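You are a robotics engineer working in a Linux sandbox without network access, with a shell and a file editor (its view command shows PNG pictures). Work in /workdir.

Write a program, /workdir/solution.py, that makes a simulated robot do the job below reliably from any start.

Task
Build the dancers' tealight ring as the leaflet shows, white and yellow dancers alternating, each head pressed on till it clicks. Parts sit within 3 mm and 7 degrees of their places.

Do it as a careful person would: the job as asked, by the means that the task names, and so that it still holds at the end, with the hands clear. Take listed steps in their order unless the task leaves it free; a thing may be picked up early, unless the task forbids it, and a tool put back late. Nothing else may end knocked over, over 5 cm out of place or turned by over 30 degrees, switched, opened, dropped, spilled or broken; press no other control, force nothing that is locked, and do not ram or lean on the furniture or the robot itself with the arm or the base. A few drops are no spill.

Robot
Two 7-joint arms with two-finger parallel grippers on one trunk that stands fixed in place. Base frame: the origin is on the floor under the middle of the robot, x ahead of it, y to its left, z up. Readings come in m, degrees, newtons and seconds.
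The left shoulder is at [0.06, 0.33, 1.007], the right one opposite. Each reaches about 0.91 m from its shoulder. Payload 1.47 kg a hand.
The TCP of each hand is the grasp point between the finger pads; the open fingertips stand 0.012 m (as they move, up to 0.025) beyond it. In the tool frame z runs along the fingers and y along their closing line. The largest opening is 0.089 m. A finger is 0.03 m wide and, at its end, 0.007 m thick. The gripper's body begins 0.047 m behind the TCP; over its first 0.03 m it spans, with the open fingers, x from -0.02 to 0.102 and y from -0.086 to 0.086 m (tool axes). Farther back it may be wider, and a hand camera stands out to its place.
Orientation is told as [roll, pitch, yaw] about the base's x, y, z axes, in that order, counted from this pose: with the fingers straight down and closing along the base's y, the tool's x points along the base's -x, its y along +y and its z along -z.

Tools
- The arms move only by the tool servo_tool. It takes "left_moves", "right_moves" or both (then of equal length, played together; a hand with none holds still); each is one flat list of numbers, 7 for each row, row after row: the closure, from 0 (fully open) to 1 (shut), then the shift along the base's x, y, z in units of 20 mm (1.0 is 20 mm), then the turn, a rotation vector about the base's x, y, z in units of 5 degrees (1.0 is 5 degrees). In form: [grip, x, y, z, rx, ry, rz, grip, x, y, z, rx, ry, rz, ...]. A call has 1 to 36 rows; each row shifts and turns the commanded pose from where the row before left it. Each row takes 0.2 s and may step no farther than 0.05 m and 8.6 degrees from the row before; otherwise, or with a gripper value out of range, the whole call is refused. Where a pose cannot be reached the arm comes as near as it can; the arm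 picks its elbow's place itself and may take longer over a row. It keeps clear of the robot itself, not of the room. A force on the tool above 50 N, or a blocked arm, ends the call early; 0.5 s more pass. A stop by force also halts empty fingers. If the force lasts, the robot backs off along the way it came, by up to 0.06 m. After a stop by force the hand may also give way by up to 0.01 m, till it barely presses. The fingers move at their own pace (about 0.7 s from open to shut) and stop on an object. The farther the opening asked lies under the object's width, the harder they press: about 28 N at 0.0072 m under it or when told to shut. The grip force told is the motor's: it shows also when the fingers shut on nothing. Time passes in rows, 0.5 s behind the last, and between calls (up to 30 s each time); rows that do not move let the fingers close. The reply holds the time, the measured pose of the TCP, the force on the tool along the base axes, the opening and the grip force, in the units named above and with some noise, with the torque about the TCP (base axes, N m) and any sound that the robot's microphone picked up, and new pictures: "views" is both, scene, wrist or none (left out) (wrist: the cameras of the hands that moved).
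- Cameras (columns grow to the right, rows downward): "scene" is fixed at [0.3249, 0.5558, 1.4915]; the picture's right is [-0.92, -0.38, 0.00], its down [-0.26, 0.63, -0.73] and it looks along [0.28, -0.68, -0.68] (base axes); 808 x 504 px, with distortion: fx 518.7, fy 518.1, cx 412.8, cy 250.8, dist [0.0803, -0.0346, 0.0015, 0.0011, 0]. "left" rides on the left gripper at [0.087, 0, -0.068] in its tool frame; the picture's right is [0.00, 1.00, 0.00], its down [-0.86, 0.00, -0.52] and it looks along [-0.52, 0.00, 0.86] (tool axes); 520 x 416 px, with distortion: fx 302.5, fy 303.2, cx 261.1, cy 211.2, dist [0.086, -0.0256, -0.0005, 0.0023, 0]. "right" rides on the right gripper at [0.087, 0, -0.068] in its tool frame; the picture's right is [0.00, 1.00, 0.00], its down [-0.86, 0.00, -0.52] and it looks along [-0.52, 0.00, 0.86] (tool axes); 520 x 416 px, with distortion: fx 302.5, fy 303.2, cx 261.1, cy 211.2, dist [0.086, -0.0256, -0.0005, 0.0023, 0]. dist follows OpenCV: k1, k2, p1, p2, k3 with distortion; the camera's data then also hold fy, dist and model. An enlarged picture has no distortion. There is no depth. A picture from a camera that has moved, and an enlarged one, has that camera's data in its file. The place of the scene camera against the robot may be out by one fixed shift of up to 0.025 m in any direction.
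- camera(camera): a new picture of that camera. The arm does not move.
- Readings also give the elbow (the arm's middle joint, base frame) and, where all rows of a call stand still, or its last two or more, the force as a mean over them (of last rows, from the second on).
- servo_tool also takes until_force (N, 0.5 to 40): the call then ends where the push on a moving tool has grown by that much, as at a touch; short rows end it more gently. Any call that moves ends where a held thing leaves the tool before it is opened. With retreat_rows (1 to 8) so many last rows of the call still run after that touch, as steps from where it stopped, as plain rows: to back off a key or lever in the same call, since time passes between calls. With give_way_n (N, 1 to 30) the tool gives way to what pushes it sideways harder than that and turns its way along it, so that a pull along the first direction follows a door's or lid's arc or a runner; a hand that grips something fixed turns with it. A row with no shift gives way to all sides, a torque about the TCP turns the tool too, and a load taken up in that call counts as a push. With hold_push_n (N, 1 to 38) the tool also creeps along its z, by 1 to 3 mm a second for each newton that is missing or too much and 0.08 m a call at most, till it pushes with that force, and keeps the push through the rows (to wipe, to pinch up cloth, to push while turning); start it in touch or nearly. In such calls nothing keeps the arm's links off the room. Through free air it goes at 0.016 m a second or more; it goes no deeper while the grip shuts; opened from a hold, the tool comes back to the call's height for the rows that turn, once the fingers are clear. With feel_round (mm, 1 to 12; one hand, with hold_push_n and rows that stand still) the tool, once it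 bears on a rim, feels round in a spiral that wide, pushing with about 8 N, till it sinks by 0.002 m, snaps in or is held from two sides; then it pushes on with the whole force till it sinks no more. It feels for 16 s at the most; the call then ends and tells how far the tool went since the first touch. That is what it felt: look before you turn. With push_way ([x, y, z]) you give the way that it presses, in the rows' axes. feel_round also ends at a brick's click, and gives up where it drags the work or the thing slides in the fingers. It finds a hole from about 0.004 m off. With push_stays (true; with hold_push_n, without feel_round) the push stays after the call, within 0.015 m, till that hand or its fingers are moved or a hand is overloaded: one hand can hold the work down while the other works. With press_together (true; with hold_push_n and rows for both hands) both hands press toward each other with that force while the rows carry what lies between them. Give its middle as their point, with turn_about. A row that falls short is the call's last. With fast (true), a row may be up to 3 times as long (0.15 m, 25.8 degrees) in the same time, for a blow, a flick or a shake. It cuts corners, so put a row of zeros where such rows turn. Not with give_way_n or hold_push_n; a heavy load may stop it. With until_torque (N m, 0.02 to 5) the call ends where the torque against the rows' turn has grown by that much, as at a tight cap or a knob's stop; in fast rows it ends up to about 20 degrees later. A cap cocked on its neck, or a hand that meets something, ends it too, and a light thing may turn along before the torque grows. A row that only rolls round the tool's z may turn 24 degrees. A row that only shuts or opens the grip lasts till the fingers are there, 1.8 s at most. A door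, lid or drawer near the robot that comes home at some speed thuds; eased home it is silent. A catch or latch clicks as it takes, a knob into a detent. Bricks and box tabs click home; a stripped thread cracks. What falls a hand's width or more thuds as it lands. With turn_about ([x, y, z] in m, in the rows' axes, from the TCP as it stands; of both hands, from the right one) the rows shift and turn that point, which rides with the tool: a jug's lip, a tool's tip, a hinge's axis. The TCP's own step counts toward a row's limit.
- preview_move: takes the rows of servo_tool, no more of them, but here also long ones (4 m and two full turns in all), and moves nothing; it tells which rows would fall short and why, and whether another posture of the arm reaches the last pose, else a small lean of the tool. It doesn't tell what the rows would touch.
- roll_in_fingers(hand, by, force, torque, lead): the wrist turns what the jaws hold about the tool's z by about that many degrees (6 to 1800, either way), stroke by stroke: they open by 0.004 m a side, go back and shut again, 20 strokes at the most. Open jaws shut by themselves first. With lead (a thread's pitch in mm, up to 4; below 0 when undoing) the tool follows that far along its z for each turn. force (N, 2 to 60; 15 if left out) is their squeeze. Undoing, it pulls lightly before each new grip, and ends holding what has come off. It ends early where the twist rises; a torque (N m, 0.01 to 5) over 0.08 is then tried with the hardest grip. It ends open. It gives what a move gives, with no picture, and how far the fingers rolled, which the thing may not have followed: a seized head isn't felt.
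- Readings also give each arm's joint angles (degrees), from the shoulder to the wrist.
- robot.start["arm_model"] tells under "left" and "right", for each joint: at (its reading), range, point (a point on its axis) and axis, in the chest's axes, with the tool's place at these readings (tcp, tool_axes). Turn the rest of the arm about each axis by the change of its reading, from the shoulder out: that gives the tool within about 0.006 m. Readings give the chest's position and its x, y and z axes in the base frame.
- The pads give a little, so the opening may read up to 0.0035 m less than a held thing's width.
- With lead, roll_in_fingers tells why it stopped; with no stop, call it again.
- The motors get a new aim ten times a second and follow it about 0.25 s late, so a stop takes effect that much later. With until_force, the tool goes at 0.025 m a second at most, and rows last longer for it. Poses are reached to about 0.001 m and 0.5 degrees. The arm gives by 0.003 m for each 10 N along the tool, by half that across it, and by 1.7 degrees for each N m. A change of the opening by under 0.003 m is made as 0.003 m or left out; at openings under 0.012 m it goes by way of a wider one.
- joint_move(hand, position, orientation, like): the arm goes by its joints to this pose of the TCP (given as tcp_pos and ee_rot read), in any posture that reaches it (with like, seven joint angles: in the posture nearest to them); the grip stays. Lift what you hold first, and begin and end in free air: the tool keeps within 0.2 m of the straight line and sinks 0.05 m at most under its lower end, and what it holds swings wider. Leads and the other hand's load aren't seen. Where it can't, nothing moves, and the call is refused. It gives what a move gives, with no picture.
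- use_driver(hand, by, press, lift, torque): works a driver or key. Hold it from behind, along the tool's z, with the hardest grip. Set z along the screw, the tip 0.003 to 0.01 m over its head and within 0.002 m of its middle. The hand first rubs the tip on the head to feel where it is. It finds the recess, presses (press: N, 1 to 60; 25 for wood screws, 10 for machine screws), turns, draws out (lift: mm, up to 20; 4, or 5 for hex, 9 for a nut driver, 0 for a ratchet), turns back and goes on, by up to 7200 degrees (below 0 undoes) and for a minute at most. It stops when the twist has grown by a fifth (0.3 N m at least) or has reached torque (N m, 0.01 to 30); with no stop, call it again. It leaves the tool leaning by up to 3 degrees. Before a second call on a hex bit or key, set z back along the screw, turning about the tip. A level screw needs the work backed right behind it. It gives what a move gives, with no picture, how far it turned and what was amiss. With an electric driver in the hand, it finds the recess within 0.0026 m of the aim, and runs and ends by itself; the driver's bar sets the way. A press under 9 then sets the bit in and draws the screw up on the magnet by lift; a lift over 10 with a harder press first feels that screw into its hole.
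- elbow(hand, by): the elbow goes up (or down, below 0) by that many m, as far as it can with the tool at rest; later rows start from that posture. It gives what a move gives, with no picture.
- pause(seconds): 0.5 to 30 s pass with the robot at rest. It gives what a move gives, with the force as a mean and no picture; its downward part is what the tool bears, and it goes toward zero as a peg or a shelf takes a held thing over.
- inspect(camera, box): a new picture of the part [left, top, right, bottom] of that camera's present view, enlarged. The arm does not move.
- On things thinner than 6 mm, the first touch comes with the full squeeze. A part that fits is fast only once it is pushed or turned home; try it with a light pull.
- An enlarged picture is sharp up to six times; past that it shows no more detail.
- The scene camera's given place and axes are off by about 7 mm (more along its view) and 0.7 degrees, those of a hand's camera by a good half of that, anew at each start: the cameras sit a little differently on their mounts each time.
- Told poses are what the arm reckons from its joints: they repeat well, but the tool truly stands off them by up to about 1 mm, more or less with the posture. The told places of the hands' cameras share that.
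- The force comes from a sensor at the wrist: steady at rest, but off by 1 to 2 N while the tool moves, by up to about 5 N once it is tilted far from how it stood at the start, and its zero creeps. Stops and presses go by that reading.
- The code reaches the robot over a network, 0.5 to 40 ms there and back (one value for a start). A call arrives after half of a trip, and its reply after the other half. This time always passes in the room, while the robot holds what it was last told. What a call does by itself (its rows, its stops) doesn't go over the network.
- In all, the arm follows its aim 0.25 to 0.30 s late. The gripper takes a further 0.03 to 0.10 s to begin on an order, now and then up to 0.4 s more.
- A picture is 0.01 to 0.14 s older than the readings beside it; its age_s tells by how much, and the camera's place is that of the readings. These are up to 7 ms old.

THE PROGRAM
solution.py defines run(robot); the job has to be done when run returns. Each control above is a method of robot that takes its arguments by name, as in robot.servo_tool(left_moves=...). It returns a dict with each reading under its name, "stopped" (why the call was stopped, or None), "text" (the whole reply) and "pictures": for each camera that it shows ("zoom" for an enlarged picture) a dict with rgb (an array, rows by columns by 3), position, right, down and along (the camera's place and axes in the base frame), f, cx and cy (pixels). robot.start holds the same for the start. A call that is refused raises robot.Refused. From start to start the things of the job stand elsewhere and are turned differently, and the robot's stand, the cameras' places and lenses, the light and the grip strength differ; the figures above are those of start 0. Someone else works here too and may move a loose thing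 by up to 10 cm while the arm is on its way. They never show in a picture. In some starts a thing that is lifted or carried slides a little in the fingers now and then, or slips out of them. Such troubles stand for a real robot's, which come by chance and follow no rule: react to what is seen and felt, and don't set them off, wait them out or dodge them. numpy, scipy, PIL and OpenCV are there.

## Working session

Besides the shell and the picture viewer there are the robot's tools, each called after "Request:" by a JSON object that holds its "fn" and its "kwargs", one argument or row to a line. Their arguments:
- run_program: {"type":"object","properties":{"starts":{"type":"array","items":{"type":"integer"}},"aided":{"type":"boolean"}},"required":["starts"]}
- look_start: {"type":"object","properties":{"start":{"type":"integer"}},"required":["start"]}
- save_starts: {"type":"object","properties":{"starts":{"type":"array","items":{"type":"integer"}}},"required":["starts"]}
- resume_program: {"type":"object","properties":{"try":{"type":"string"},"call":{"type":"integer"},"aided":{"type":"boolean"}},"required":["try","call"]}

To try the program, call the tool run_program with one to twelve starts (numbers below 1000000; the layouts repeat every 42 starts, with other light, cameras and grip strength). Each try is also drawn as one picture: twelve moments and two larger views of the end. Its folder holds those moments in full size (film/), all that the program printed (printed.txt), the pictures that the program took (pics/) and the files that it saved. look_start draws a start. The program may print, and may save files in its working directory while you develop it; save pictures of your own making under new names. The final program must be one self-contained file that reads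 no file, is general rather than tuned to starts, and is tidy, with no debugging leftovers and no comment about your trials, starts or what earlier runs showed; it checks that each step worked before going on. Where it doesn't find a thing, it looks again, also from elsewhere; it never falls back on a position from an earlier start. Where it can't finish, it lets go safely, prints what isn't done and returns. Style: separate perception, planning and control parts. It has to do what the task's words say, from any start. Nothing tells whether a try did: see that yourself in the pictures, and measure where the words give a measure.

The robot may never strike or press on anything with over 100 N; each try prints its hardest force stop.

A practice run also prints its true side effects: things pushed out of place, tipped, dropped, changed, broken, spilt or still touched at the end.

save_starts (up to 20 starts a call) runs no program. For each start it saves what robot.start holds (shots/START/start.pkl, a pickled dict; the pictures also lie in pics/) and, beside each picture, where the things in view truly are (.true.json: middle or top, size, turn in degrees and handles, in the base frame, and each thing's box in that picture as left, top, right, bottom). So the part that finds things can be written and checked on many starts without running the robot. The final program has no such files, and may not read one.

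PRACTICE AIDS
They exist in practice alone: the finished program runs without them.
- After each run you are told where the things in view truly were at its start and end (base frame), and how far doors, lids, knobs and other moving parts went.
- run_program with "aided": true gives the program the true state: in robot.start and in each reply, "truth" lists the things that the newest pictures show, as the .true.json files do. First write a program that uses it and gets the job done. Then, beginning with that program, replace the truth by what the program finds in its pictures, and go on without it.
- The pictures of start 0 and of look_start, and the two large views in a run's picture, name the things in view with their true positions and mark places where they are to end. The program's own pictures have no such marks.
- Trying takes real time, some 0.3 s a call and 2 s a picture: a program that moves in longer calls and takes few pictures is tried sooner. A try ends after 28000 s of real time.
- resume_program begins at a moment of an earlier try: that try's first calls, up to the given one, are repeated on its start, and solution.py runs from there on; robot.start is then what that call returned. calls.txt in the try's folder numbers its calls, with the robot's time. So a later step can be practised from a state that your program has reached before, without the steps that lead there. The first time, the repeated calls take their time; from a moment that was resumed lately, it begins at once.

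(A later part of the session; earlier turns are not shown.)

Request:
{"fn": "run_program", "kwargs": {
  "starts": [144,145,146,147,148,149,150,151],
  "aided": true
}}

```text
start 144: the program ran to its end; ended at 1622 s after 1035 calls; force stops 0; side effects: none; picture: runs/036_start144/film.png
truly, at the start (base frame, m): slotted disc middle [0.514, 0.155, 0.749], turned -117.0 degrees; dancer middle [0.419, 0.431, 0.791], turned -94.0 degrees; dancer middle [0.489, 0.426, 0.791], turned -94.0 degrees; dancer middle [0.559, 0.421, 0.791], turned -94.0 degrees; dancer middle [0.552, 0.331, 0.791], turned -94.0 degrees; dancer middle [0.482, 0.336, 0.791], turned -94.0 degrees; dancer middle [0.412, 0.342, 0.791], turned -94.0 degrees; brass holder middle [0.354, -0.111, 0.752], turned 89.0 degrees; battery tealight middle [0.568, -0.328, 0.763], turned -176.0 degrees; clear tube shade middle [0.432, -0.238, 0.783], turned -94.0 degrees; bead head middle [0.654, -0.162, 0.749], turned -62.0 degrees; bead head middle [0.346, -0.165, 0.749], turned 173.0 degrees; bead head middle [0.347, -0.049, 0.749], turned 107.0 degrees; bead head middle [0.34, 0.0, 0.749], turned -72.0 degrees; bead head middle [0.47, -0.13, 0.757], turned -90.0 degrees; bead head middle [0.655, -0.058, 0.749], turned -13.0 degrees
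truly, at the end (base frame, m): slotted disc middle [0.515, 0.155, 0.749], turned -117.0 degrees; dancer middle [0.566, 0.188, 0.791], turned 123.0 degrees; dancer middle [0.511, 0.216, 0.791], turned -176.0 degrees; dancer middle [0.518, 0.094, 0.791], turned -177.0 degrees; dancer middle [0.569, 0.128, 0.791], turned -117.0 degrees; dancer middle [0.46, 0.182, 0.791], turned -117.0 degrees; dancer middle [0.464, 0.121, 0.791], turned 123.0 degrees; brass holder middle [0.515, 0.155, 0.76], turned 121.0 degrees; battery tealight middle [0.515, 0.156, 0.775], turned 139.0 degrees; clear tube shade middle [0.515, 0.156, 0.795], turned -134.0 degrees; bead head middle [0.518, 0.094, 0.834], turned -58.0 degrees; bead head middle [0.569, 0.128, 0.834], turned -139.0 degrees; bead head middle [0.464, 0.121, 0.834], turned 2.0 degrees; bead head middle [0.566, 0.188, 0.834], turned -26.0 degrees; bead head middle [0.511, 0.216, 0.834], turned -60.0 degrees; bead head middle [0.46, 0.182, 0.834], turned 23.0 degrees
The ring is built.
filled 15 calls 1035 clock 1621.8 real 2005

start 145: the program ran to its end; ended at 1556 s after 1038 calls; force stops 0; side effects: none; picture: runs/036_start145/film.png
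truly, at the start (base frame, m): slotted disc middle [0.617, 0.004, 0.749], turned -86.0 degrees; dancer middle [0.524, 0.274, 0.791], turned -86.0 degrees; dancer middle [0.594, 0.279, 0.791], turned -86.0 degrees; dancer middle [0.663, 0.284, 0.791], turned -86.0 degrees; dancer middle [0.67, 0.194, 0.791], turned -86.0 degrees; dancer middle [0.6, 0.189, 0.791], turned -86.0 degrees; dancer middle [0.53, 0.184, 0.791], turned -86.0 degrees; brass holder middle [0.46, -0.062, 0.752], turned 161.0 degrees; battery tealight middle [0.829, -0.385, 0.763], turned -58.0 degrees; clear tube shade middle [0.586, -0.453, 0.777], turned -170.0 degrees; bead head middle [0.439, -0.16, 0.749], turned 172.0 degrees; bead head middle [0.433, 0.031, 0.749], turned -41.0 degrees; bead head middle [0.445, -0.271, 0.749], turned 172.0 degrees; bead head middle [0.657, -0.401, 0.749], turned -159.0 degrees; bead head middle [0.586, -0.27, 0.757], turned -90.0 degrees; bead head middle [0.462, -0.364, 0.749], turned 127.0 degrees
truly, at the end (base frame, m): slotted disc middle [0.601, 0.014, 0.749], turned -85.0 degrees; dancer middle [0.662, 0.02, 0.791], turned -85.0 degrees; dancer middle [0.541, 0.009, 0.791], turned -85.0 degrees; dancer middle [0.576, -0.041, 0.791], turned -25.0 degrees; dancer middle [0.636, -0.035, 0.791], turned 35.0 degrees; dancer middle [0.566, 0.064, 0.791], turned 35.0 degrees; dancer middle [0.605, 0.434, 0.783], turned 90.0 degrees; brass holder middle [0.602, 0.014, 0.76], turned 166.0 degrees; battery tealight middle [0.602, 0.014, 0.775], turned -16.0 degrees; clear tube shade middle [0.602, 0.015, 0.795], turned -88.0 degrees; bead head middle [0.656, 0.049, 0.768], turned 17.0 degrees; bead head middle [0.433, 0.031, 0.749], turned -41.0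 degrees; bead head middle [0.576, -0.041, 0.834], turned -136.0 degrees; bead head middle [0.566, 0.064, 0.834], turned -67.0 degrees; bead head middle [0.628, 0.047, 0.767], turned 35.0 degrees; bead head middle [0.662, 0.02, 0.834], turned 132.0 degrees
Not done: 1 x yellow dancer still to be fitted.
Not done: 3 x head still to be fitted.
filled 11 calls 1038 clock 1555.6 real 1974

start 146: the program ran to its end; ended at 1105 s after 783 calls; force stops 0; side effects: none; picture: runs/036_start146/film.png
truly, at the start (base frame, m): slotted disc middle [0.613, -0.023, 0.749], turned -102.0 degrees; dancer middle [0.501, 0.298, 0.791], turned -91.0 degrees; dancer middle [0.571, 0.297, 0.791], turned -91.0 degrees; dancer middle [0.641, 0.296, 0.791], turned -91.0 degrees; dancer middle [0.639, 0.206, 0.791], turned -91.0 degrees; dancer middle [0.569, 0.207, 0.791], turned -91.0 degrees; dancer middle [0.499, 0.208, 0.791], turned -91.0 degrees; brass holder middle [0.433, -0.233, 0.752], turned -46.0 degrees; battery tealight middle [0.447, -0.065, 0.763], turned -77.0 degrees; clear tube shade middle [0.75, -0.315, 0.777], turned -142.0 degrees; bead head middle [0.554, -0.421, 0.749], turned 7.0 degrees; bead head middle [0.69, -0.418, 0.749], turned -100.0 degrees; bead head middle [0.744, -0.205, 0.749], turned -72.0 degrees; bead head middle [0.601, -0.514, 0.749], turned 65.0 degrees; bead head middle [0.57, -0.28, 0.757], turned -90.0 degrees; bead head middle [0.447, -0.413, 0.749], turned -36.0 degrees
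truly, at the end (base frame, m): slotted disc middle [0.59, -0.004, 0.749], turned -103.0 degrees; dancer middle [0.631, 0.042, 0.791], turned -43.0 degrees; dancer middle [0.548, -0.048, 0.791], turned -42.0 degrees; dancer middle [0.608, -0.062, 0.791], turned 17.0 degrees; dancer middle [0.649, -0.017, 0.791], turned -103.0 degrees; dancer middle [0.53, 0.01, 0.791], turned -103.0 degrees; dancer middle [0.572, 0.055, 0.791], turned 17.0 degrees; brass holder middle [0.59, -0.004, 0.76], turned -11.0 degrees; battery tealight middle [0.591, -0.003, 0.775], turned -82.0 degrees; clear tube shade middle [0.59, -0.003, 0.795], turned -112.0 degrees; bead head middle [0.53, 0.01, 0.834], turned 39.0 degrees; bead head middle [0.608, -0.062, 0.834], turned -51.0 degrees; bead head middle [0.548, -0.048, 0.834], turned 179.0 degrees; bead head middle [0.631, 0.042, 0.834], turned 140.0 degrees; bead head middle [0.649, -0.017, 0.834], turned -76.0 degrees; bead head middle [0.572, 0.055, 0.834], turned -28.0 degrees
The ring is built.
filled 15 calls 783 clock 1105.4 real 1373

start 147: the program ran to its end; ended at 2107 s after 1367 calls; force stops 0; side effects: ring head3 on the floor; picture: runs/036_start147/film.png
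truly, at the start (base frame, m): slotted disc middle [0.587, 0.075, 0.749], turned -89.0 degrees; dancer middle [0.53, 0.375, 0.791], turned -90.0 degrees; dancer middle [0.6, 0.375, 0.791], turned -90.0 degrees; dancer middle [0.67, 0.375, 0.791], turned -90.0 degrees; dancer middle [0.67, 0.285, 0.791], turned -90.0 degrees; dancer middle [0.6, 0.285, 0.791], turned -90.0 degrees; dancer middle [0.53, 0.285, 0.791], turned -90.0 degrees; brass holder middle [0.625, -0.118, 0.76], turned -90.0 degrees; battery tealight middle [0.46, -0.364, 0.763], turned -146.0 degrees; clear tube shade middle [0.826, -0.186, 0.777], turned -60.0 degrees; bead head middle [0.56, -0.34, 0.749], turned -153.0 degrees; bead head middle [0.446, -0.008, 0.749], turned 125.0 degrees; bead head middle [0.744, -0.147, 0.749], turned 1.0 degrees; bead head middle [0.447, -0.058, 0.749], turned -62.0 degrees; bead head middle [0.57, -0.18, 0.757], turned -90.0 degrees; bead head middle [0.758, -0.352, 0.749], turned 141.0 degrees
truly, at the end (base frame, m): slotted disc middle [0.589, 0.076, 0.749], turned -89.0 degrees; dancer middle [0.65, 0.077, 0.791], turned 90.0 degrees; dancer middle [0.62, 0.024, 0.791], turned -150.0 degrees; dancer middle [0.559, 0.023, 0.791], turned -29.0 degrees; dancer middle [0.528, 0.075, 0.791], turned -89.0 degrees; dancer middle [0.558, 0.129, 0.791], turned 31.0 degrees; dancer middle [0.618, 0.129, 0.791], turned -29.0 degrees; brass holder middle [0.589, 0.076, 0.76], turned -70.0 degrees; battery tealight middle [0.589, 0.077, 0.775], turned -111.0 degrees; clear tube shade middle [0.59, 0.076, 0.795], turned -32.0 degrees; bead head middle [0.65, 0.077, 0.834], turned -119.0 degrees; bead head middle [0.559, 0.023, 0.834], turned 114.0 degrees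; bead head middle [0.558, 0.129, 0.834], turned 19.0 degrees; bead head middle [0.618, 0.129, 0.834], turned -72.0 degrees; bead head middle [0.695, 0.071, 0.75], turned -107.0 degrees; board of lamp parts middle [0.6, -0.181, 0.744], turned -90.0 degrees
Not done: 2 x head still to be fitted.
filled 13 calls 1367 clock 2107.0 real 2505

start 148: the program ran to its end; ended at 1157 s after 854 calls; force stops 0; side effects: none; picture: runs/036_start148/film.png
truly, at the start (base frame, m): slotted disc middle [0.546, 0.022, 0.749], turned -77.0 degrees; dancer middle [0.489, 0.319, 0.791], turned -88.0 degrees; dancer middle [0.559, 0.321, 0.791], turned -88.0 degrees; dancer middle [0.629, 0.323, 0.791], turned -88.0 degrees; dancer middle [0.631, 0.233, 0.791], turned -88.0 degrees; dancer middle [0.561, 0.231, 0.791], turned -88.0 degrees; dancer middle [0.491, 0.229, 0.791], turned -88.0 degrees; brass holder middle [0.575, -0.168, 0.76], turned -90.0 degrees; battery tealight middle [0.39, -0.301, 0.763], turned 172.0 degrees; clear tube shade middle [0.46, -0.406, 0.777], turned 43.0 degrees; bead head middle [0.804, -0.284, 0.749], turned -138.0 degrees; bead head middle [0.416, -0.253, 0.749], turned -2.0 degrees; bead head middle [0.647, -0.311, 0.757], turned 77.0 degrees; bead head middle [0.387, -0.193, 0.749], turned 175.0 degrees; bead head middle [0.52, -0.23, 0.757], turned -90.0 degrees; bead head middle [0.711, -0.416, 0.749], turned 4.0 degrees
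truly, at the end (base frame, m): slotted disc middle [0.546, 0.022, 0.749], turned -77.0 degrees; dancer middle [0.606, 0.036, 0.791], turned -77.0 degrees; dancer middle [0.486, 0.009, 0.791], turned -76.0 degrees; dancer middle [0.529, -0.036, 0.791], turned -17.0 degrees; dancer middle [0.588, -0.022, 0.791], turned 43.0 degrees; dancer middle [0.504, 0.067, 0.791], turned 43.0 degrees; dancer middle [0.564, 0.081, 0.791], turned -17.0 degrees; brass holder middle [0.546, 0.023, 0.76], turned -62.0 degrees; battery tealight middle [0.547, 0.022, 0.775], turned -168.0 degrees; clear tube shade middle [0.546, 0.023, 0.795], turned 87.0 degrees; bead head middle [0.504, 0.067, 0.834], turned -170.0 degrees; bead head middle [0.486, 0.009, 0.834], turned -38.0 degrees; bead head middle [0.588, -0.022, 0.834], turned -13.0 degrees; bead head middle [0.529, -0.036, 0.834], turned -65.0 degrees; bead head middle [0.564, 0.081, 0.834], turned -30.0 degrees; bead head middle [0.606, 0.036, 0.834], turned 28.0 degrees
The ring is built.
filled 15 calls 854 clock 1157.3 real 1437

start 149: the program ran to its end; ended at 1234 s after 849 calls; force stops 0; side effects: none; picture: runs/036_start149/film.png
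truly, at the start (base frame, m): slotted disc middle [0.524, 0.134, 0.749], turned -82.0 degrees; dancer middle [0.421, 0.428, 0.791], turned -88.0 degrees; dancer middle [0.491, 0.43, 0.791], turned -88.0 degrees; dancer middle [0.561, 0.432, 0.791], turned -88.0 degrees; dancer middle [0.564, 0.342, 0.791], turned -88.0 degrees; dancer middle [0.494, 0.34, 0.791], turned -88.0 degrees; dancer middle [0.424, 0.338, 0.791], turned -88.0 degrees; brass holder middle [0.516, -0.271, 0.752], turned 53.0 degrees; battery tealight middle [0.432, -0.306, 0.763], turned 16.0 degrees; clear tube shade middle [0.334, -0.247, 0.777], turned 34.0 degrees; bead head middle [0.656, -0.279, 0.749], turned -42.0 degrees; bead head middle [0.343, -0.015, 0.749], turned 15.0 degrees; bead head middle [0.345, -0.136, 0.749], turned -79.0 degrees; bead head middle [0.367, -0.177, 0.749], turned 100.0 degrees; bead head middle [0.492, -0.119, 0.757], turned -92.0 degrees; bead head middle [0.489, -0.179, 0.757], turned -92.0 degrees
truly, at the end (base frame, m): slotted disc middle [0.524, 0.134, 0.749], turned -82.0 degrees; dancer middle [0.585, 0.142, 0.791], turned 98.0 degrees; dancer middle [0.547, 0.191, 0.791], turned 158.0 degrees; dancer middle [0.501, 0.077, 0.791], turned 158.0 degrees; dancer middle [0.562, 0.086, 0.791], turned -142.0 degrees; dancer middle [0.487, 0.182, 0.791], turned 38.0 degrees; dancer middle [0.464, 0.126, 0.791], turned -82.0 degrees; brass holder middle [0.524, 0.134, 0.76], turned 91.0 degrees; battery tealight middle [0.524, 0.134, 0.775], turned 144.0 degrees; clear tube shade middle [0.525, 0.134, 0.795], turned 77.0 degrees; bead head middle [0.585, 0.142, 0.834], turned -21.0 degrees; bead head middle [0.562, 0.086, 0.834], turned -20.0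 degrees; bead head middle [0.487, 0.182, 0.834], turned -93.0 degrees; bead head middle [0.501, 0.077, 0.834], turned -138.0 degrees; bead head middle [0.464, 0.126, 0.834], turned 9.0 degrees; bead head middle [0.547, 0.191, 0.834], turned 127.0 degrees
The ring is built.
filled 15 calls 849 clock 1233.7 real 1586

start 150: the program ran to its end; ended at 2065 s after 1401 calls; force stops 0; side effects: none; picture: runs/036_start150/film.png
truly, at the start (base frame, m): slotted disc middle [0.415, 0.031, 0.749], turned -80.0 degrees; dancer middle [0.296, 0.314, 0.791], turned -73.0 degrees; dancer middle [0.363, 0.335, 0.791], turned -73.0 degrees; dancer middle [0.43, 0.355, 0.791], turned -73.0 degrees; dancer middle [0.456, 0.268, 0.791], turned -73.0 degrees; dancer middle [0.389, 0.248, 0.791], turned -73.0 degrees; dancer middle [0.322, 0.228, 0.791], turned -73.0 degrees; brass holder middle [0.473, -0.381, 0.752], turned -88.0 degrees; battery tealight middle [0.32, -0.389, 0.763], turned 129.0 degrees; clear tube shade middle [0.672, -0.268, 0.777], turned -23.0 degrees; bead head middle [0.415, -0.305, 0.757], turned 11.0 degrees; bead head middle [0.237, -0.24, 0.749], turned -23.0 degrees; bead head middle [0.231, -0.312, 0.749], turned 23.0 degrees; bead head middle [0.258, -0.187, 0.749], turned 28.0 degrees; bead head middle [0.37, -0.23, 0.757], turned -90.0 degrees; bead head middle [0.255, -0.118, 0.749], turned 121.0 degrees
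truly, at the end (base frame, m): slotted disc middle [0.415, 0.031, 0.749], turned -80.0 degrees; dancer middle [0.475, 0.041, 0.791], turned -80.0 degrees; dancer middle [0.355, 0.02, 0.791], turned -80.0 degrees; dancer middle [0.376, 0.077, 0.791], turned -140.0 degrees; dancer middle [0.454, -0.016, 0.791], turned 40.0 degrees; dancer middle [0.394, -0.027, 0.791], turned -19.0 degrees; dancer middle [0.436, 0.088, 0.791], turned -20.0 degrees; brass holder middle [0.415, 0.031, 0.76], turned -48.0 degrees; battery tealight middle [0.414, 0.031, 0.775], turned -177.0 degrees; clear tube shade middle [0.416, 0.031, 0.795], turned -95.0 degrees; bead head middle [0.436, 0.088, 0.834], turned -129.0 degrees; bead head middle [0.376, 0.077, 0.834], turned 17.0 degrees; bead head middle [0.454, -0.016, 0.834], turned -132.0 degrees; bead head middle [0.475, 0.041, 0.834], turned 94.0 degrees; bead head middle [0.394, -0.027, 0.834], turned -23.0 degrees; bead head middle [0.355, 0.02, 0.834], turned 7.0 degrees
The ring is built.
filled 15 calls 1401 clock 2065.4 real 2731

start 151: the program ran to its end; ended at 1719 s after 1130 calls; force stops 0; side effects: none; picture: runs/036_start151/film.png
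truly, at the start (base frame, m): slotted disc middle [0.566, 0.011, 0.749], turned -97.0 degrees; dancer middle [0.454, 0.332, 0.791], turned -89.0 degrees; dancer middle [0.524, 0.334, 0.791], turned -89.0 degrees; dancer middle [0.594, 0.335, 0.791], turned -89.0 degrees; dancer middle [0.597, 0.245, 0.791], turned -89.0 degrees; dancer middle [0.527, 0.244, 0.791], turned -89.0 degrees; dancer middle [0.457, 0.242, 0.791], turned -89.0 degrees; brass holder middle [0.407, -0.058, 0.752], turned 55.0 degrees; battery tealight middle [0.402, -0.173, 0.763], turned 34.0 degrees; clear tube shade middle [0.409, -0.259, 0.777], turned 25.0 degrees; bead head middle [0.681, -0.208, 0.749], turned -152.0 degrees; bead head middle [0.591, -0.353, 0.749], turned 75.0 degrees; bead head middle [0.705, -0.276, 0.749], turned 114.0 degrees; bead head middle [0.52, -0.17, 0.757], turned -90.0 degrees; bead head middle [0.52, -0.23, 0.757], turned -90.0 degrees; bead head middle [0.522, -0.413, 0.749], turned -30.0 degrees
truly, at the end (base frame, m): slotted disc middle [0.567, 0.011, 0.749], turned -97.0 degrees; dancer middle [0.604, 0.06, 0.791], turned -37.0 degrees; dancer middle [0.544, 0.067, 0.791], turned 23.0 degrees; dancer middle [0.591, -0.045, 0.791], turned 23.0 degrees; dancer middle [0.628, 0.003, 0.791], turned -97.0 degrees; dancer middle [0.507, 0.019, 0.791], turned -97.0 degrees; dancer middle [0.53, -0.037, 0.791], turned 142.0 degrees; brass holder middle [0.567, 0.011, 0.76], turned 59.0 degrees; battery tealight middle [0.568, 0.012, 0.775], turned 11.0 degrees; clear tube shade middle [0.567, 0.012, 0.795], turned 43.0 degrees; bead head middle [0.681, -0.208, 0.749], turned -152.0 degrees; bead head middle [0.507, 0.019, 0.834], turned 11.0 degrees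; bead head middle [0.591, -0.045, 0.834], turned 135.0 degrees; bead head middle [0.52, -0.17, 0.757], turned -90.0 degrees; bead head middle [0.482, -0.29, 0.757], turned -90.0 degrees; bead head middle [0.604, 0.06, 0.834], turned 36.0 degrees
Not done: 3 x head still to be fitted.
filled 12 calls 1130 clock 1718.6 real 2056
```

```bash
cd /workdir; ls; ls runs | tail -30; wc -l src/*.py; cat sm.sh lg.sh dbuild.sh build.sh
```

```text
build.sh
cases.pkl
cases.py
cover.py
cover2.py
dbuild.sh
dev.py
dv.py
e1.py
e2.py
ed.py
endv.py
exp1.py
exp2.py
exp3.py
exp4.py
geo.py
hd.pkl
hd.py
hd0.pkl
hd1.pkl
kin.py
lg.sh
lib0.py
lib1.py
lint.py
ll.sh
mont.py
o1.txt
o2.txt
p1.py
pics
proto.py
reg.py
restock.py
runs
short.sh
shots
slide.pkl
sm.sh
solution.py
src
src_bak_017
src_bak_018
src_bak_023
src_bak_025
src_bak_027
src_bak_036
start0
t1.py
t10.py
t2.py
t3.py
t4.py
t5.py
t6.py
t7.py
t8.py
t9.py
t_101.py
t_134.py
t_171.py
t_90.py
t_a.py
t_b.py
t_cal.py
t_close.py
t_col.py
t_edge.py
t_far.py
t_hand.py
t_hd.py
t_miss.py
t_pl.py
t_ring.py
t_slide.py
t_slide2.py
t_un.py
tail.py
tr.sh
v2.py
v3.py
v4.py
v5.py
v6.py
x.py
x_tail.py
033_start137
033_start138
033_start139
033_start140
033_start141
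033_start142
033_start143
033_start171
033_start175
033_start176
034_start171
034_start175
035_start135
035_start136
035_start137
035_start138
035_start139
035_start140
035_start141
035_start142
035_start143
035_start176
036_start144
036_start145
036_start146
036_start147
036_start148
036_start149
036_start150
036_start151
   117 src/a_base.py
   385 src/b_shapes.py
   310 src/c_view.py
   208 src/d_survey.py
    94 src/d_tumble.py
   199 src/e_scene.py
   633 src/f_plan.py
   164 src/g_control.py
   481 src/h_job.py
  2591 total
# sm.sh run from to : summary of decisions
bash lg.sh $1 ${2:-0} ${3:-9999} ${4:-190} | grep "studied\|!!!!\|hindr\|dragging [lr]\|DEV\|REFUSED\|STEP\|transfer [lr]\|feel_round\|Error" | awk '/transfer/{t=$0;next} {if(t)print t;t="";print}' | awk '/STEP/{s=$5 $6; if(s==p)next; p=s} {print}' | sed 's/([0-9.]*s)//; s/ real [0-9]*//; s/\] yaw.*//'
# lg.sh run from to : calls from..to
awk -v a=$2 -v b=$3 '/^\[/{n=substr($0,2,3)+0} n>=a&&n<=b' runs/$1/log.txt | grep -v "    look " | cut -c1-${4:-170} | sed 's/  */ /g'
# dbuild.sh [stop_at] [try call]
cd /workdir; cat src/[a-z]_*.py tail.py > solution.py
echo "MAX_SETBACKS = ${MS:-4}" >> solution.py; echo "STOP_AT = ${1:-None}" >> solution.py
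if [ -n "$2" ]; then echo "RESUME = ('$2', $3)" >> solution.py; else echo "RESUME = None" >> solution.py; fi
echo "DROPS, SEED, TILT = ${DROPS:-[]}, ${SEED:-0}, ${TILT:-15}" >> solution.py
python lint.py solution.py
cd /workdir; cat src/[a-z]_*.py > ${1:-solution.py}
```

```bash
cd /workdir; for s in 151 145 147; do echo "#### $s"; grep -a '!!!!' runs/036_start$s/log.txt | cut -c1-200; tail -5 runs/036_start$s/printed.txt | cut -c1-300; done
```

```text
#### 151
[255  347.2] !!!! TROUBLE DEV dropped yellow dancer @ fill/_insert2
[393  558.5] !!!! TROUBLE DEV dropped head @ fill/_insert2
[544  751.7] !!!! TROUBLE DEV dropped head @ fill/_insert2
[616  858.4] !!!! TROUBLE there is no free way for the arm @ fill/put_aside/pick/travel/fly/route
[653  922.2] !!!! TROUBLE there is no free way for the arm @ fill/put_aside/pick/travel/fly/route
[694  991.1] !!!! TROUBLE there is no free way for the arm @ fill/put_aside/pick/travel/fly/route
[738 1061.6] !!!! TROUBLE there is no free way for the arm @ fill/put_aside/pick/travel/fly/route
[775 1127.2] !!!! TROUBLE there is no free way for the arm @ fill/put_aside/pick/travel/fly/route
[823 1209.1] !!!! TROUBLE there is no free way for the arm @ fill/put_aside/pick/travel/fly/route
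[861 1277.9] !!!! TROUBLE there is no free way for the arm @ fill/put_aside/pick/travel/fly/route
[903 1351.0] !!!! TROUBLE there is no free way for the arm @ fill/put_aside/pick/travel/fly/route
[938 1407.5] !!!! TROUBLE there is no free way for the arm @ fill/pick/travel/fly/route
[974 1468.7] !!!! TROUBLE there is no free way for the arm @ fill/pick/travel/fly/route
[1013 1530.0] !!!! TROUBLE there is no free way for the arm @ fill/pick/travel/fly/route
[1050 1587.2] !!!! TROUBLE there is no free way for the arm @ fill/pick/travel/fly/route
[1090 1649.0] !!!! TROUBLE there is no free way for the arm @ fill/pick/travel/fly/route
[1130 1718.6] !!!! TROUBLE there is no free way for the arm @ fill/pick/travel/fly/route
Not done: 3 x head still to be fitted.
filled 12 calls 1130 clock 1718.6 real 2056
#### 145
[133  189.5] !!!! TROUBLE the fingers did not close on the tube @ fill/pick
[183  262.7] !!!! TROUBLE DEV dropped tube @ fill/_insert2
[493  692.7] !!!! TROUBLE DEV dropped head @ fill/_insert2
[662  940.4] !!!! TROUBLE DEV dropped head @ fill/_insert2
[716 1029.2] !!!! TROUBLE the head does not go in @ fill/_insert2/insert
[751 1093.1] !!!! TROUBLE the head does not go in @ fill/_insert2/insert
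[767 1129.2] !!!! TROUBLE the head does not sit in its place @ carry_on/_insert2/insert/check_seat
Not done: 1 x yellow dancer still to be fitted.
Not done: 3 x head still to be fitted.
filled 11 calls 1038 clock 1555.6 real 1974
#### 147
[232  316.6] !!!! TROUBLE DEV dropped white dancer @ fill/_insert2
[474  649.8] !!!! TROUBLE DEV dropped head @ fill/_insert2
[503  694.0] !!!! TROUBLE no hand can take the head @ fill/unblock
[636  878.7] !!!! TROUBLE DEV dropped head @ fill/_insert2
[721  998.8] !!!! TROUBLE no loose head is in sight @ fill/choose
[754 1049.5] !!!! TROUBLE no hand can take the head @ fill/unblock
[809 1137.0] !!!! TROUBLE no loose head is in sight @ fill/choose
[865 1231.9] !!!! TROUBLE no loose head is in sight @ fill/choose
[915 1318.8] !!!! TROUBLE no loose head is in sight @ fill/choose
[944 1372.2] !!!! TROUBLE no hand can take the head @ fill/unblock
[1002 1464.1] !!!! TROUBLE no loose head is in sight @ fill/choose
[1055 1555.4] !!!! TROUBLE no loose head is in sight @ fill/choose
[1092 1621.3] !!!! TROUBLE no hand can take the head @ fill/unblock
[1162 1736.2] !!!! TROUBLE no loose head is in sight @ fill/choose
[1197 1799.8] !!!! TROUBLE no hand can take the head @ fill/unblock
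[1252 1906.8] !!!! TROUBLE no loose head is in sight @ fill/choose
[1289 1968.2] !!!! TROUBLE no hand can take the head @ fill/unblock
[1327 2037.8] !!!! TROUBLE no hand can take the head @ fill/unblock
Not done: 2 x head still to be fitted.
filled 13 calls 1367 clock 2107.0 real 2505
```

```bash
cd /workdir; bash lg.sh 036_start151 540 700 210 | grep -v "camera\|^ *#" | head -150
```

```text
[540 747.9] . servo r 5r g1.00 d[ 0. 0. 18.8] -> [ 0.5191 -0.2284 0.7903] F [-0.3 -0.7 0.5] w 0.0189 
[541 749.5] . servo r 5r g1.00 d[ 0. 0. 122.9] -> [ 0.519 -0.2291 0.889 ] F [-0.2 -0.5 0.8] w 0.0189 
[542 749.5] in_hand head [ 0.5198 -0.2293 0.8717] lean 0.4 yaw -161.3 sc 0.89 | err [-0.2 -0.3 -0.3] tilt 0 yaw -89.0 change [-0.1 0.3 -0.7] (0.1s)
[543 750.6] . joint r -> [ 0.5189 -0.2289 0.8993] F [-0.3 -0.5 0.3] w 0.0189 
[543 750.6] DEV DROP head at 0.0 [ 0.5186 -0.2305 0.882 ]
[544 751.7] . servo r 2r g0.65 d[0. 0. 0.] -> [ 0.519 -0.2288 0.8994] F [-0.2 -0.7 0.6] w 0.0309 thud
[544 751.7] !!!! TROUBLE DEV dropped head @ fill/_insert2
[544 751.7] ==== STEP filled 12 real 862
[545 753.2] . joint r -> [ 0.48 -0.3252 1.1304] F [-0.1 -0.5 0.7] w 0.0309 
[546 754.8] . servo l 2r g1.00 d[0. 0. 0.] -> [0.27 0.5003 1.1298] F [ 0. 0.4 -0.1] w 0.0 
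[547 756.4] . joint l -> [0.4004 0.3304 1.0968] F [-0.5 1. -0.5] w 0.0 
[549 758.4] . joint l -> [0.661 0.3307 1.0973] F [-0.6 0.8 -0.2] w 0.0 
[551 760.3] . joint l -> [0.2694 0.4999 1.1303] F [ 0. 0.3 -0.4] w 0.0 
[552 761.9] . servo l 2r g0.00 d[0. 0. 0.] -> [0.2698 0.5001 1.1304] F [-0.3 0.7 -0.5] w 0.0888 
[553 763.3] . servo r 2r g1.00 d[0. 0. 0.] -> [ 0.48 -0.3252 1.13 ] F [-0.5 0. 0.9] w 0.0 
[554 765.0] . joint r -> [ 0.4 -0.3249 1.0962] F [-0.4 -0.3 0.7] w 0.0 
[556 767.6] . joint r -> [ 0.6598 -0.3247 1.0966] F [-0.1 -0.1 0.3] w 0.0 
[558 769.1] . joint r -> [0.6602 0.0002 1.097 ] F [-0.2 -0.2 0.8] w 0.0 
[560 771.5] . joint r -> [0.4209 0.001 1.0972] F [-0.1 -0.3 0.7] w 0.0 
[562 773.5] . joint r -> [ 0.4799 -0.3253 1.1295] F [-0.1 -0.4 0.4] w 0.0 
[563 775.1] . servo r 2r g0.00 d[0. 0. 0.] -> [ 0.4807 -0.325 1.1297] F [-0.4 -0.7 0.6] w 0.0888 
[563 775.1] find_disc disc [0.5691 0.0126 0.749 ] lean 0.0 yaw 53.2 sc 0.58 | err [2.1 1.6 0. ] tilt 0 yaw -97.0 ; leaflet [0.7588 0.0518 0.8699] lean 0.0 yaw -14.9 sc 0.86 (1.0s)
[563 775.1] two_lookouts left (0.0s)
[564 778.2] . joint l -> [0.4743 0.3415 1.0722] F [-0.3 0.4 -0.7] w 0.0888 
[565 780.1] . joint l -> [0.5273 0.0827 0.9896] F [-0.4 0.6 -0.4] w 0.0888 
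[567 781.9] . joint l -> [0.5236 0.0079 0.9914] F [-0.5 0.2 -0.1] w 0.0888 
[568 783.6] . joint l -> [ 0.5346 -0.034 1.0006] F [-0.1 0.3 -0.4] w 0.0888 
[569 783.6] follow_disc disc [0.5674 0.012 0.749 ] lean 0.0 yaw 52.8 sc 0.68 | err [0.4 1. 0. ] tilt 0 yaw -97.0 (0.3s)
[569 783.6] seen_at_seat head [ 0.5913 -0.044 0.8336] lean 0.1 yaw 22.8 sc 0.73 | err [ 0.3 1. -0.4] tilt 0 yaw 135.0 (0.0s)
[569 783.6] seen_at_seat head [ 0.5912 -0.0441 0.8338] lean 1.8 yaw 22.9 sc 0.73 | err [ 0.2 0.9 -0.2] tilt 0 yaw 135.0 (0.0s)
[569 783.6] holds True (0.0s)
[569 783.6] seen_at_seat head [0.507 0.0197 0.8337] lean 0.0 yaw -97.2 sc 0.72 | err [-0. 0.7 -0.3] tilt 0 yaw 11.0 (0.0s)
[569 783.6] seen_at_seat head [0.507 0.0196 0.8338] lean 0.9 yaw -97.1 sc 0.73 | err [-0. 0.6 -0.2] tilt 0 yaw 11.0 (0.0s)
[569 783.6] holds True (0.1s)
[569 783.6] seen_at_seat head [0.6046 0.0607 0.8337] lean 0.0 yaw 142.6 sc 0.71 | err [ 0.6 0.7 -0.3] tilt 0 yaw 36.0 (0.0s)
[569 783.6] seen_at_seat head [0.6045 0.0606 0.8339] lean 1.6 yaw 142.7 sc 0.72 | err [ 0.5 0.6 -0.1] tilt 0 yaw 36.0 (0.0s)
[569 783.6] holds True (0.0s)
[569 783.6] seen_at_seat yellow dancer [0.6281 0.0044 0.7917] lean 0.1 yaw 82.9 sc 0.68 | err [0.1 1.4 0.7] tilt 0 yaw -97.0 (0.0s)
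[569 783.6] seen_at_seat yellow dancer [0.628 0.0044 0.7918] lean 0.2 yaw 82.9 sc 0.68 | err [0. 1.4 0.8] tilt 0 yaw -97.0 (0.0s)
[569 783.6] holds True (0.1s)
[569 783.6] seen_at_seat yellow dancer [ 0.5305 -0.0367 0.7915] lean 0.2 yaw -37.5 sc 0.62 | err [0.5 0.3 0.5] tilt 0 yaw 142.0 (0.0s)
[569 783.6] seen_at_seat yellow dancer [ 0.5305 -0.0367 0.7917] lean 0.3 yaw -37.5 sc 0.62 | err [0.5 0.3 0.7] tilt 0 yaw 142.0 (0.0s)
[569 783.6] holds True (0.1s)
[569 783.6] seen_at_seat yellow dancer [0.5437 0.0679 0.7917] lean 0.1 yaw -156.6 sc 0.68 | err [-0.3 0.9 0.7] tilt 0 yaw 23.0 (0.0s)
[569 783.6] seen_at_seat yellow dancer [0.5437 0.0679 0.7918] lean 0.2 yaw -156.6 sc 0.69 | err [-0.3 0.9 0.8] tilt 0 yaw 23.0 (0.0s)
[569 783.6] holds True (0.1s)
[569 783.6] seen_at_seat white dancer [ 0.5914 -0.0441 0.7916] lean 0.0 yaw 22.4 sc 0.61 | err [0.4 0.9 0.6] tilt 0 yaw 23.0 (0.0s)
[569 783.6] seen_at_seat white dancer [ 0.5914 -0.0441 0.7917] lean 0.1 yaw 22.4 sc 0.61 | err [0.4 0.9 0.7] tilt 0 yaw 23.0 (0.0s)
[569 783.6] holds True (0.1s)
[569 783.6] seen_at_seat white dancer [0.5068 0.0196 0.7919] lean 0.2 yaw -97.5 sc 0.70 | err [-0.2 0.6 0.9] tilt 0 yaw -97.0 (0.0s)
[569 783.6] seen_at_seat white dancer [0.5066 0.0202 0.7935] lean 0.2 yaw -96.6 sc 0.66 | err [-0.4 1.2 2.5] tilt 0 yaw -97.0 (0.0s)
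[569 783.6] holds True (0.1s)
[569 783.6] seen_at_seat white dancer [0.6046 0.0607 0.7917] lean 0.1 yaw 142.8 sc 0.64 | err [0.6 0.7 0.7] tilt 0 yaw -37.0 (0.0s)
[569 783.6] seen_at_seat white dancer [0.6045 0.0607 0.7918] lean 0.1 yaw 142.7 sc 0.64 | err [0.5 0.7 0.8] tilt 0 yaw -37.0 (0.0s)
[569 783.6] holds True (0.1s)
[569 783.6] seen_at_seat tube [0.5678 0.0128 0.7957] lean 0.1 yaw 52.3 sc 0.79 | err [0.8 0.8 0.7] tilt 0 yaw 43.0 (0.0s)
[569 783.6] seen_at_seat tube [0.5678 0.0128 0.7959] lean 0.1 yaw 52.4 sc 0.78 | err [0.8 0.8 0.9] tilt 0 yaw 43.0 (0.0s)
[569 783.6] holds True (0.0s)
[569 783.6] seen_at_seat head [0.5435 0.0676 0.8335] lean 0.0 yaw -157.2 sc 0.00 | err [36.5 48.6 -0.5] tilt 0 yaw 11.0 (0.0s)
[569 783.6] seen_at_seat head [0.544 0.0685 0.8364] lean 1.3 yaw -157.1 sc 0.00 | err [-60. 8.5 2.4] tilt 0 yaw 36.0 (0.0s)
[569 783.6] holds False (0.0s)
[569 783.6] seen_at_seat head [ 0.5296 -0.0373 0.8335] lean 0.0 yaw -37.0 sc 0.00 | err [ 22.6 -56.3 -0.5] tilt 0 yaw 11.0 (0.0s)
[569 783.6] seen_at_seat head [ 0.5299 -0.0375 0.8338] lean 1.9 yaw -37.2 sc 0.00 | err [ 22.9 -56.5 -0.2] tilt 0 yaw 11.0 (0.0s)
[569 783.6] holds False (0.1s)
[569 783.6] seen_at_seat head [0.6293 0.0054 0.8334] lean 0.0 yaw 82.7 sc 0.00 | err [ 25.3 -54.6 -0.6] tilt 0 yaw 36.0 (0.0s)
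[569 783.6] seen_at_seat head [0.6277 0.0037 0.8354] lean 2.4 yaw 83.0 sc 0.00 | err [36.7 48.7 1.4] tilt 0 yaw 135.0 (0.0s)
[569 783.6] holds False (0.1s)
[569 783.6] list_loose 
 head [ 0.4133 -0.3362 0.7467] lean 0.1 yaw 0.0 sc 0.79
 head [ 0.6825 -0.2052 0.7476] lean 0.2 yaw -0.0 sc 0.68
 head [ 0.5214 -0.167 0.7557] lean 0.1 yaw 0.0 sc 0.66
 head [0.6138 0.3753 0.7586] lean 0.0 yaw 0.0 sc 0.46
 head [0.623 0.2088 0.7504] lean 0.1 yaw 0.0 sc 0.44
 head [0.4671 0.3702 0.7599] lean 0.3 yaw 0.0 sc 0.41 (0.0s)
[569 783.6] sought_fallen [] (0.0s)
[569 783.6] sought_fallen [] (0.0s)
[569 783.6] ==== STEP filled 12 real 900
[569 783.6] two_lookouts right (0.1s)
[570 791.6] . joint l -> [0.2698 0.5004 1.1295] F [ 0.1 0.2 -0.5] w 0.0888 
[571 793.0] . joint r -> [ 0.453 -0.3364 0.8864] F [-0.5 -0.4 0.9] w 0.0888 
[573 795.1] . joint r -> [ 0.4163 -0.3759 0.8868] F [-0.3 -0.5 1.2] w 0.0888 
[574 795.1] studied head [ 0.4129 -0.3373 0.7488] lean 90.0 yaw -52.5 sc 0.85 | err [ 0.9 0.7 -1.2] tilt 90 yaw -52.0 (1.3s)
[575 798.3] . joint r -> [ 0.4415 -0.3258 0.8771] F [-0.5 -0.5 0.7] w 0.0888 
[576 800.6] . joint r -> [ 0.4721 -0.2863 0.8706] F [-0.6 -0.6 0.7] w 0.0888 
[578 801.6] . servo r 2r g0.00 d[ 0. 0. 21.2] -> [ 0.4723 -0.2862 0.8818] F [ 0.2 -0.5 0.5] w 0.0888 
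[579 803.7] . joint r -> [ 0.4189 -0.3087 0.894 ] F [-0.4 -0.3 0.8] w 0.0888 
[580 805.8] . joint r -> [ 0.3689 -0.3621 0.8852] F [0.1 0. 0.6] w 0.0888 
[581 805.8] with_hole_known 90 [[(67, 0.03), (47, -0.06)], [(60, 0.31), (34, 0.7)]] (0.0s)
[581 805.8] transfer None (1.5s)
[581 805.8] transfer right grip [ 0. 0. 28.] pitch 0 open 0.039 [[ 0.48 -0.352 0.768] tilt 0 cam -90 c3] [[0.544 0.068 0.852] tilt 0 cam 8 c2] (0.1s)
[581 805.8] transfer right grip [ 0. 0. 28.] pitch 0 open 0.039 [[ 0.482 -0.29 0.776] tilt 0 cam -0 c0] [[0.544 0.068 0.852] tilt 0 cam 8 c2] (0.1s)
[581 805.8] transfer left grip [ 0. 0. 28.] pitch 0 open 0.039 [[ 0.448 -0.102 0.768] tilt 0 cam -75 c3] [[0.544 0.068 0.852] tilt 0 cam -52 c1] (0.1s)
[581 805.8] transfer left grip [ 0. 0. 28.] pitch 0 open 0.039 [[0.464 0.136 0.768] tilt 0 cam 15 c1] [[0.544 0.068 0.852] tilt 0 cam -52 c1] (0.1s)
[581 805.8] transfer left grip [ 0. 0. 28.] pitch 0 open 0.039 [[ 0.414 -0.046 0.768] tilt 0 cam -45 c1] [[0.544 0.068 0.852] tilt 0 cam -52 c1] (0.1s)
[581 805.8] transfer None (0.6s)
[581 805.8] transfer None (0.6s)
[581 805.8] transfer None (0.7s)
[581 805.8] transfer left grip [-17. 0. 24.] pitch -30 open 0.039 [[ 0.468 -0.29 0.775] tilt 60 cam -0 c43] [[0.473 0.151 0.769] tilt 30 cam 60 c73] (0.5s)
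[581 805.8] transfer right grip [20. -0. 9.] pitch -65 open 0.039 [[ 0.413 -0.337 0.769] tilt 25 cam 37 c16] [[ 0.483 -0.29 0.778] tilt 25 cam -0 c15] (0.9s)
[582 813.0] . servo r 2r g0.56 d[0. 0. 0.] -> [ 0.369 -0.362 0.8853] F [ 0. -0.2 0.5] w 0.0387 
[583 815.1] . joint r -> [ 0.3865 -0.3307 0.8874] F [-0.3 -0.3 0.5] w 0.0387 
[584 817.1] . joint r -> [ 0.4132 -0.3365 0.891 ] F [-0.6 -0.5 0.9] w 0.0387 
[585 817.1] confirmed head [ 0.4137 -0.3376 0.7488] lean 90.0 yaw -52.5 sc 0.00 | err [ 1.7 0.4 -1.2] tilt 90 yaw -52.0 (0.0s)
[586 818.7] . servo r 5r g0.56 d[ 1.2 -0.9 -118.7] -> [ 0.4138 -0.3387 0.7959] F [-0.4 -0.3 0.9] w 0.0387 
[587 818.7] confirmed head [ 0.4125 -0.3379 0.7489] lean 90.0 yaw -52.5 sc 0.00 | err [ 0.5 0.1 -1.1] tilt 90 yaw -52.0 (0.0s)
[588 819.8] . servo r 2r g0.56 d[ -1.8 2.3 -15.6] -> [ 0.413 -0.3367 0.7886] F [-0.5 -0.7 1. ] w 0.0387 
[589 821.3] . servo r 2r g0.56 d[ -0.2 -1.7 -39.2] {'until_force': 8} -> [ 0.4131 -0.3378 0.7682] F [-0.6 -0.1 1.8] w 0.0387 
[590 822.7] . servo r 2r g1.00 d[0. 0. 0.] -> [ 0.4134 -0.3377 0.7693] F [-0.3 -1. 3.1] w 0.0183 
[591 824.2] . servo r 5r g1.00 d[ 0. 0. 18.8] -> [ 0.4125 -0.3377 0.7838] F [-0.2 -0.3 0.5] w 0.0183 
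[592 826.0] . servo r 6r g1.00 d[ 0. 0. 128.6] -> [ 0.4125 -0.3373 0.8912] F [-0.6 -0.3 0.5] w 0.0183 
[593 826.0] in_hand head [ 0.4121 -0.3381 0.8712] lean 89.7 yaw 4.5 sc 0.84 | err [ 0.1 -0.1 0.2] tilt 90 yaw -53.0 change [-0.1 0.4 -0.4] (0.1s)
[594 827.5] . joint r -> [ 0.4831 -0.2905 0.8908] F [-0.2 -0.6 0.5] w 0.0183 
[595 827.5] in_hand head [ 0.4824 -0.2904 0.8708] lean 89.5 yaw -37.4 sc 0.86 | err [ 0.4 0.6 -0.2] tilt 90 yaw -90.0 change [ 0.1 -0.5 -0.1] (0.1s)
[596 829.4] . servo r 6r g1.00 d[ -0.6 0.6 -128.8] -> [ 0.4813 -0.2897 0.7828] F [-0.3 -0.4 0.7] w 0.0183 
[597 830.4] . servo r 2r g1.00 d[ 2.6 -0.6 -10.7] {'until_force': 3} -> [ 0.4832 -0.2895 0.7778] F [-0.7 -0.1 1. ] w 0.0183 
[598 831.3] . servo r 2r g0.74 d[0. 0. 0.] -> [ 0.4836 -0.2907 0.7776] F [-0.5 0. 0.8] w 0.0228 
[599 832.5] . servo r 2r g0.68 d[0. 0. 0.] -> [ 0.4836 -0.2907 0.7776] F [-0.5 -0.4 1.1] w 0.0288 
[600 833.5] . servo r 2r g0.68 d[ 0. 0. 40.] -> [ 0.4825 -0.2898 0.7975] F [ 0. -0.5 0.6] w 0.0288 
[600 833.5] ==== STEP filled 12 real 957
[600 833.5] two_lookouts right (0.1s)
[601 835.1] . servo r 5r g0.68 d[ 0. 0. 113.8] -> [ 0.4827 -0.2897 0.8895] F [-0.7 -0.9 0.5] w 0.0288 
[602 836.5] . joint r -> [ 0.4957 -0.3279 0.8971] F [ 0. -0.3 0.7] w 0.0288 
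[604 838.7] . joint r -> [ 0.5185 -0.2748 0.8974] F [-0.4 0. 0.8] w 0.0288 
[605 838.7] studied head [ 0.4839 -0.2899 0.7568] lean 90.0 yaw 175.8 sc 0.83 | err [ 1.9 0.1 -0.2] tilt 90 yaw -90.0 (1.3s)
[606 841.8] . joint r -> [ 0.4919 -0.2325 0.8975] F [-0.2 -0.3 0.9] w 0.0288 
[607 843.5] . joint r -> [ 0.4626 -0.2449 0.897 ] F [-0.4 -0.3 1. ] w 0.0288 
[608 845.4] . joint r -> [ 0.4088 -0.3138 0.8795] F [-0.3 -0.1 0.6] w 0.0288 
[610 846.4] . servo r 2r g0.68 d[ 0. 0. 19.8] -> [ 0.4085 -0.3136 0.8891] F [-0.1 -0.1 0.9] w 0.0288 
[611 848.3] . joint r -> [ 0.5205 -0.217 0.916 ] F [-0.3 -0.5 0.9] w 0.0288 
[612 850.2] . joint r -> [ 0.5621 -0.2901 0.8794] F [-0.5 -0.1 1. ] w 0.0288 
[613 850.2] with_hole_known 90 [[(57, 0.36), (34, 0.74)], [(39, -0.24)]] (0.0s)
[613 850.2] transfer left grip [-17. 0. 24.] pitch -30 open 0.039 [[ 0.47 -0.29 0.774] tilt 60 cam -0 c57] [[0.528 0.062 0.848] tilt 30 cam -157 c44] (1.3s)
[613 850.2] transfer right grip [ 0. 0. 28.] pitch 0 open 0.039 [[ 0.482 -0.29 0.776] tilt 0 cam 15 c1] [[0.544 0.068 0.852] tilt 0 cam 83 c6] (0.1s)
[613 850.2] transfer right grip [ 0. 0. 28.] pitch 0 open 0.039 [[ 0.538 -0.268 0.776] tilt 0 cam -0 c0] [[0.544 0.068 0.852] tilt 0 cam 8 c7] (0.1s)
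[613 850.2] transfer left grip [ 0. 0. 28.] pitch 0 open 0.039 [[ 0.448 -0.102 0.768] tilt 0 cam -75 c9] [[0.544 0.068 0.852] tilt 0 cam -97 c7] (0.4s)
[613 850.2] transfer right grip [ 0. 0. 28.] pitch 0 open 0.039 [[0.464 0.136 0.768] tilt 0 cam 90 c5] [[0.544 0.068 0.852] tilt 0 cam 98 c8] (0.2s)
[613 850.2] transfer left grip [ 0. 0. 28.] pitch 0 open 0.039 [[ 0.414 -0.046 0.768] tilt 0 cam -165 c5] [[0.544 0.068 0.852] tilt 0 cam 8 c3] (0.1s)
[613 850.2] transfer left grip [-17. 0. 26.] pitch -30 open 0.039 [[ 0.467 -0.29 0.774] tilt 60 cam -0 c51] [[0.464 0.153 0.769] tilt 30 cam 90 c55] (0.5s)
[614 854.9] . servo l 2r g0.56 d[0. 0. 0.] -> [0.2698 0.5001 1.13 ] F [ 0.1 0.3 -0.2] w 0.0393 
[615 855.8] . servo r 2r g0.68 d[ 0. 0. 20.] -> [ 0.5618 -0.2902 0.8895] F [-0.6 -0.2 0.8] w 0.0288 
[616 858.4] . joint r -> [ 0.4804 -0.3241 1.1304] F [-0.3 -0.1 0.6] w 0.0288 
[616 858.4] !!!! TROUBLE there is no free way for the arm @ fill/put_aside/pick/travel/fly/route
[616 858.4] ==== STEP filled 12 real 985
[617 859.9] . servo l 2r g1.00 d[0. 0. 0.] -> [0.2698 0.5001 1.1301] F [ 0. 0.5 -0.3] w 0.0 
[618 861.5] . joint l -> [0.4204 0.3299 1.1172] F [ 0.4 0.6 -0.1] w 0.0 
[620 863.5] . joint l -> [0.6809 0.33 1.1169] F [ 0.1 0.3 -0.1] w 0.0 
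[622 865.2] . joint l -> [0.2696 0.5006 1.1299] F [ 0.1 0.2 -0.4] w 0.0 
[623 866.8] . servo l 2r g0.00 d[0. 0. 0.] -> [0.2698 0.5007 1.1302] F [ 0.1 0.1 -0.4] w 0.0888 
[624 867.9] . servo r 2r g1.00 d[0. 0. 0.] -> [ 0.4805 -0.3243 1.1301] F [ 0. -0.1 0.6] w 0.0 
[625 869.5] . joint r -> [ 0.4205 -0.3243 1.1172] F [0. 0.1 1.1] w 0.0 
```

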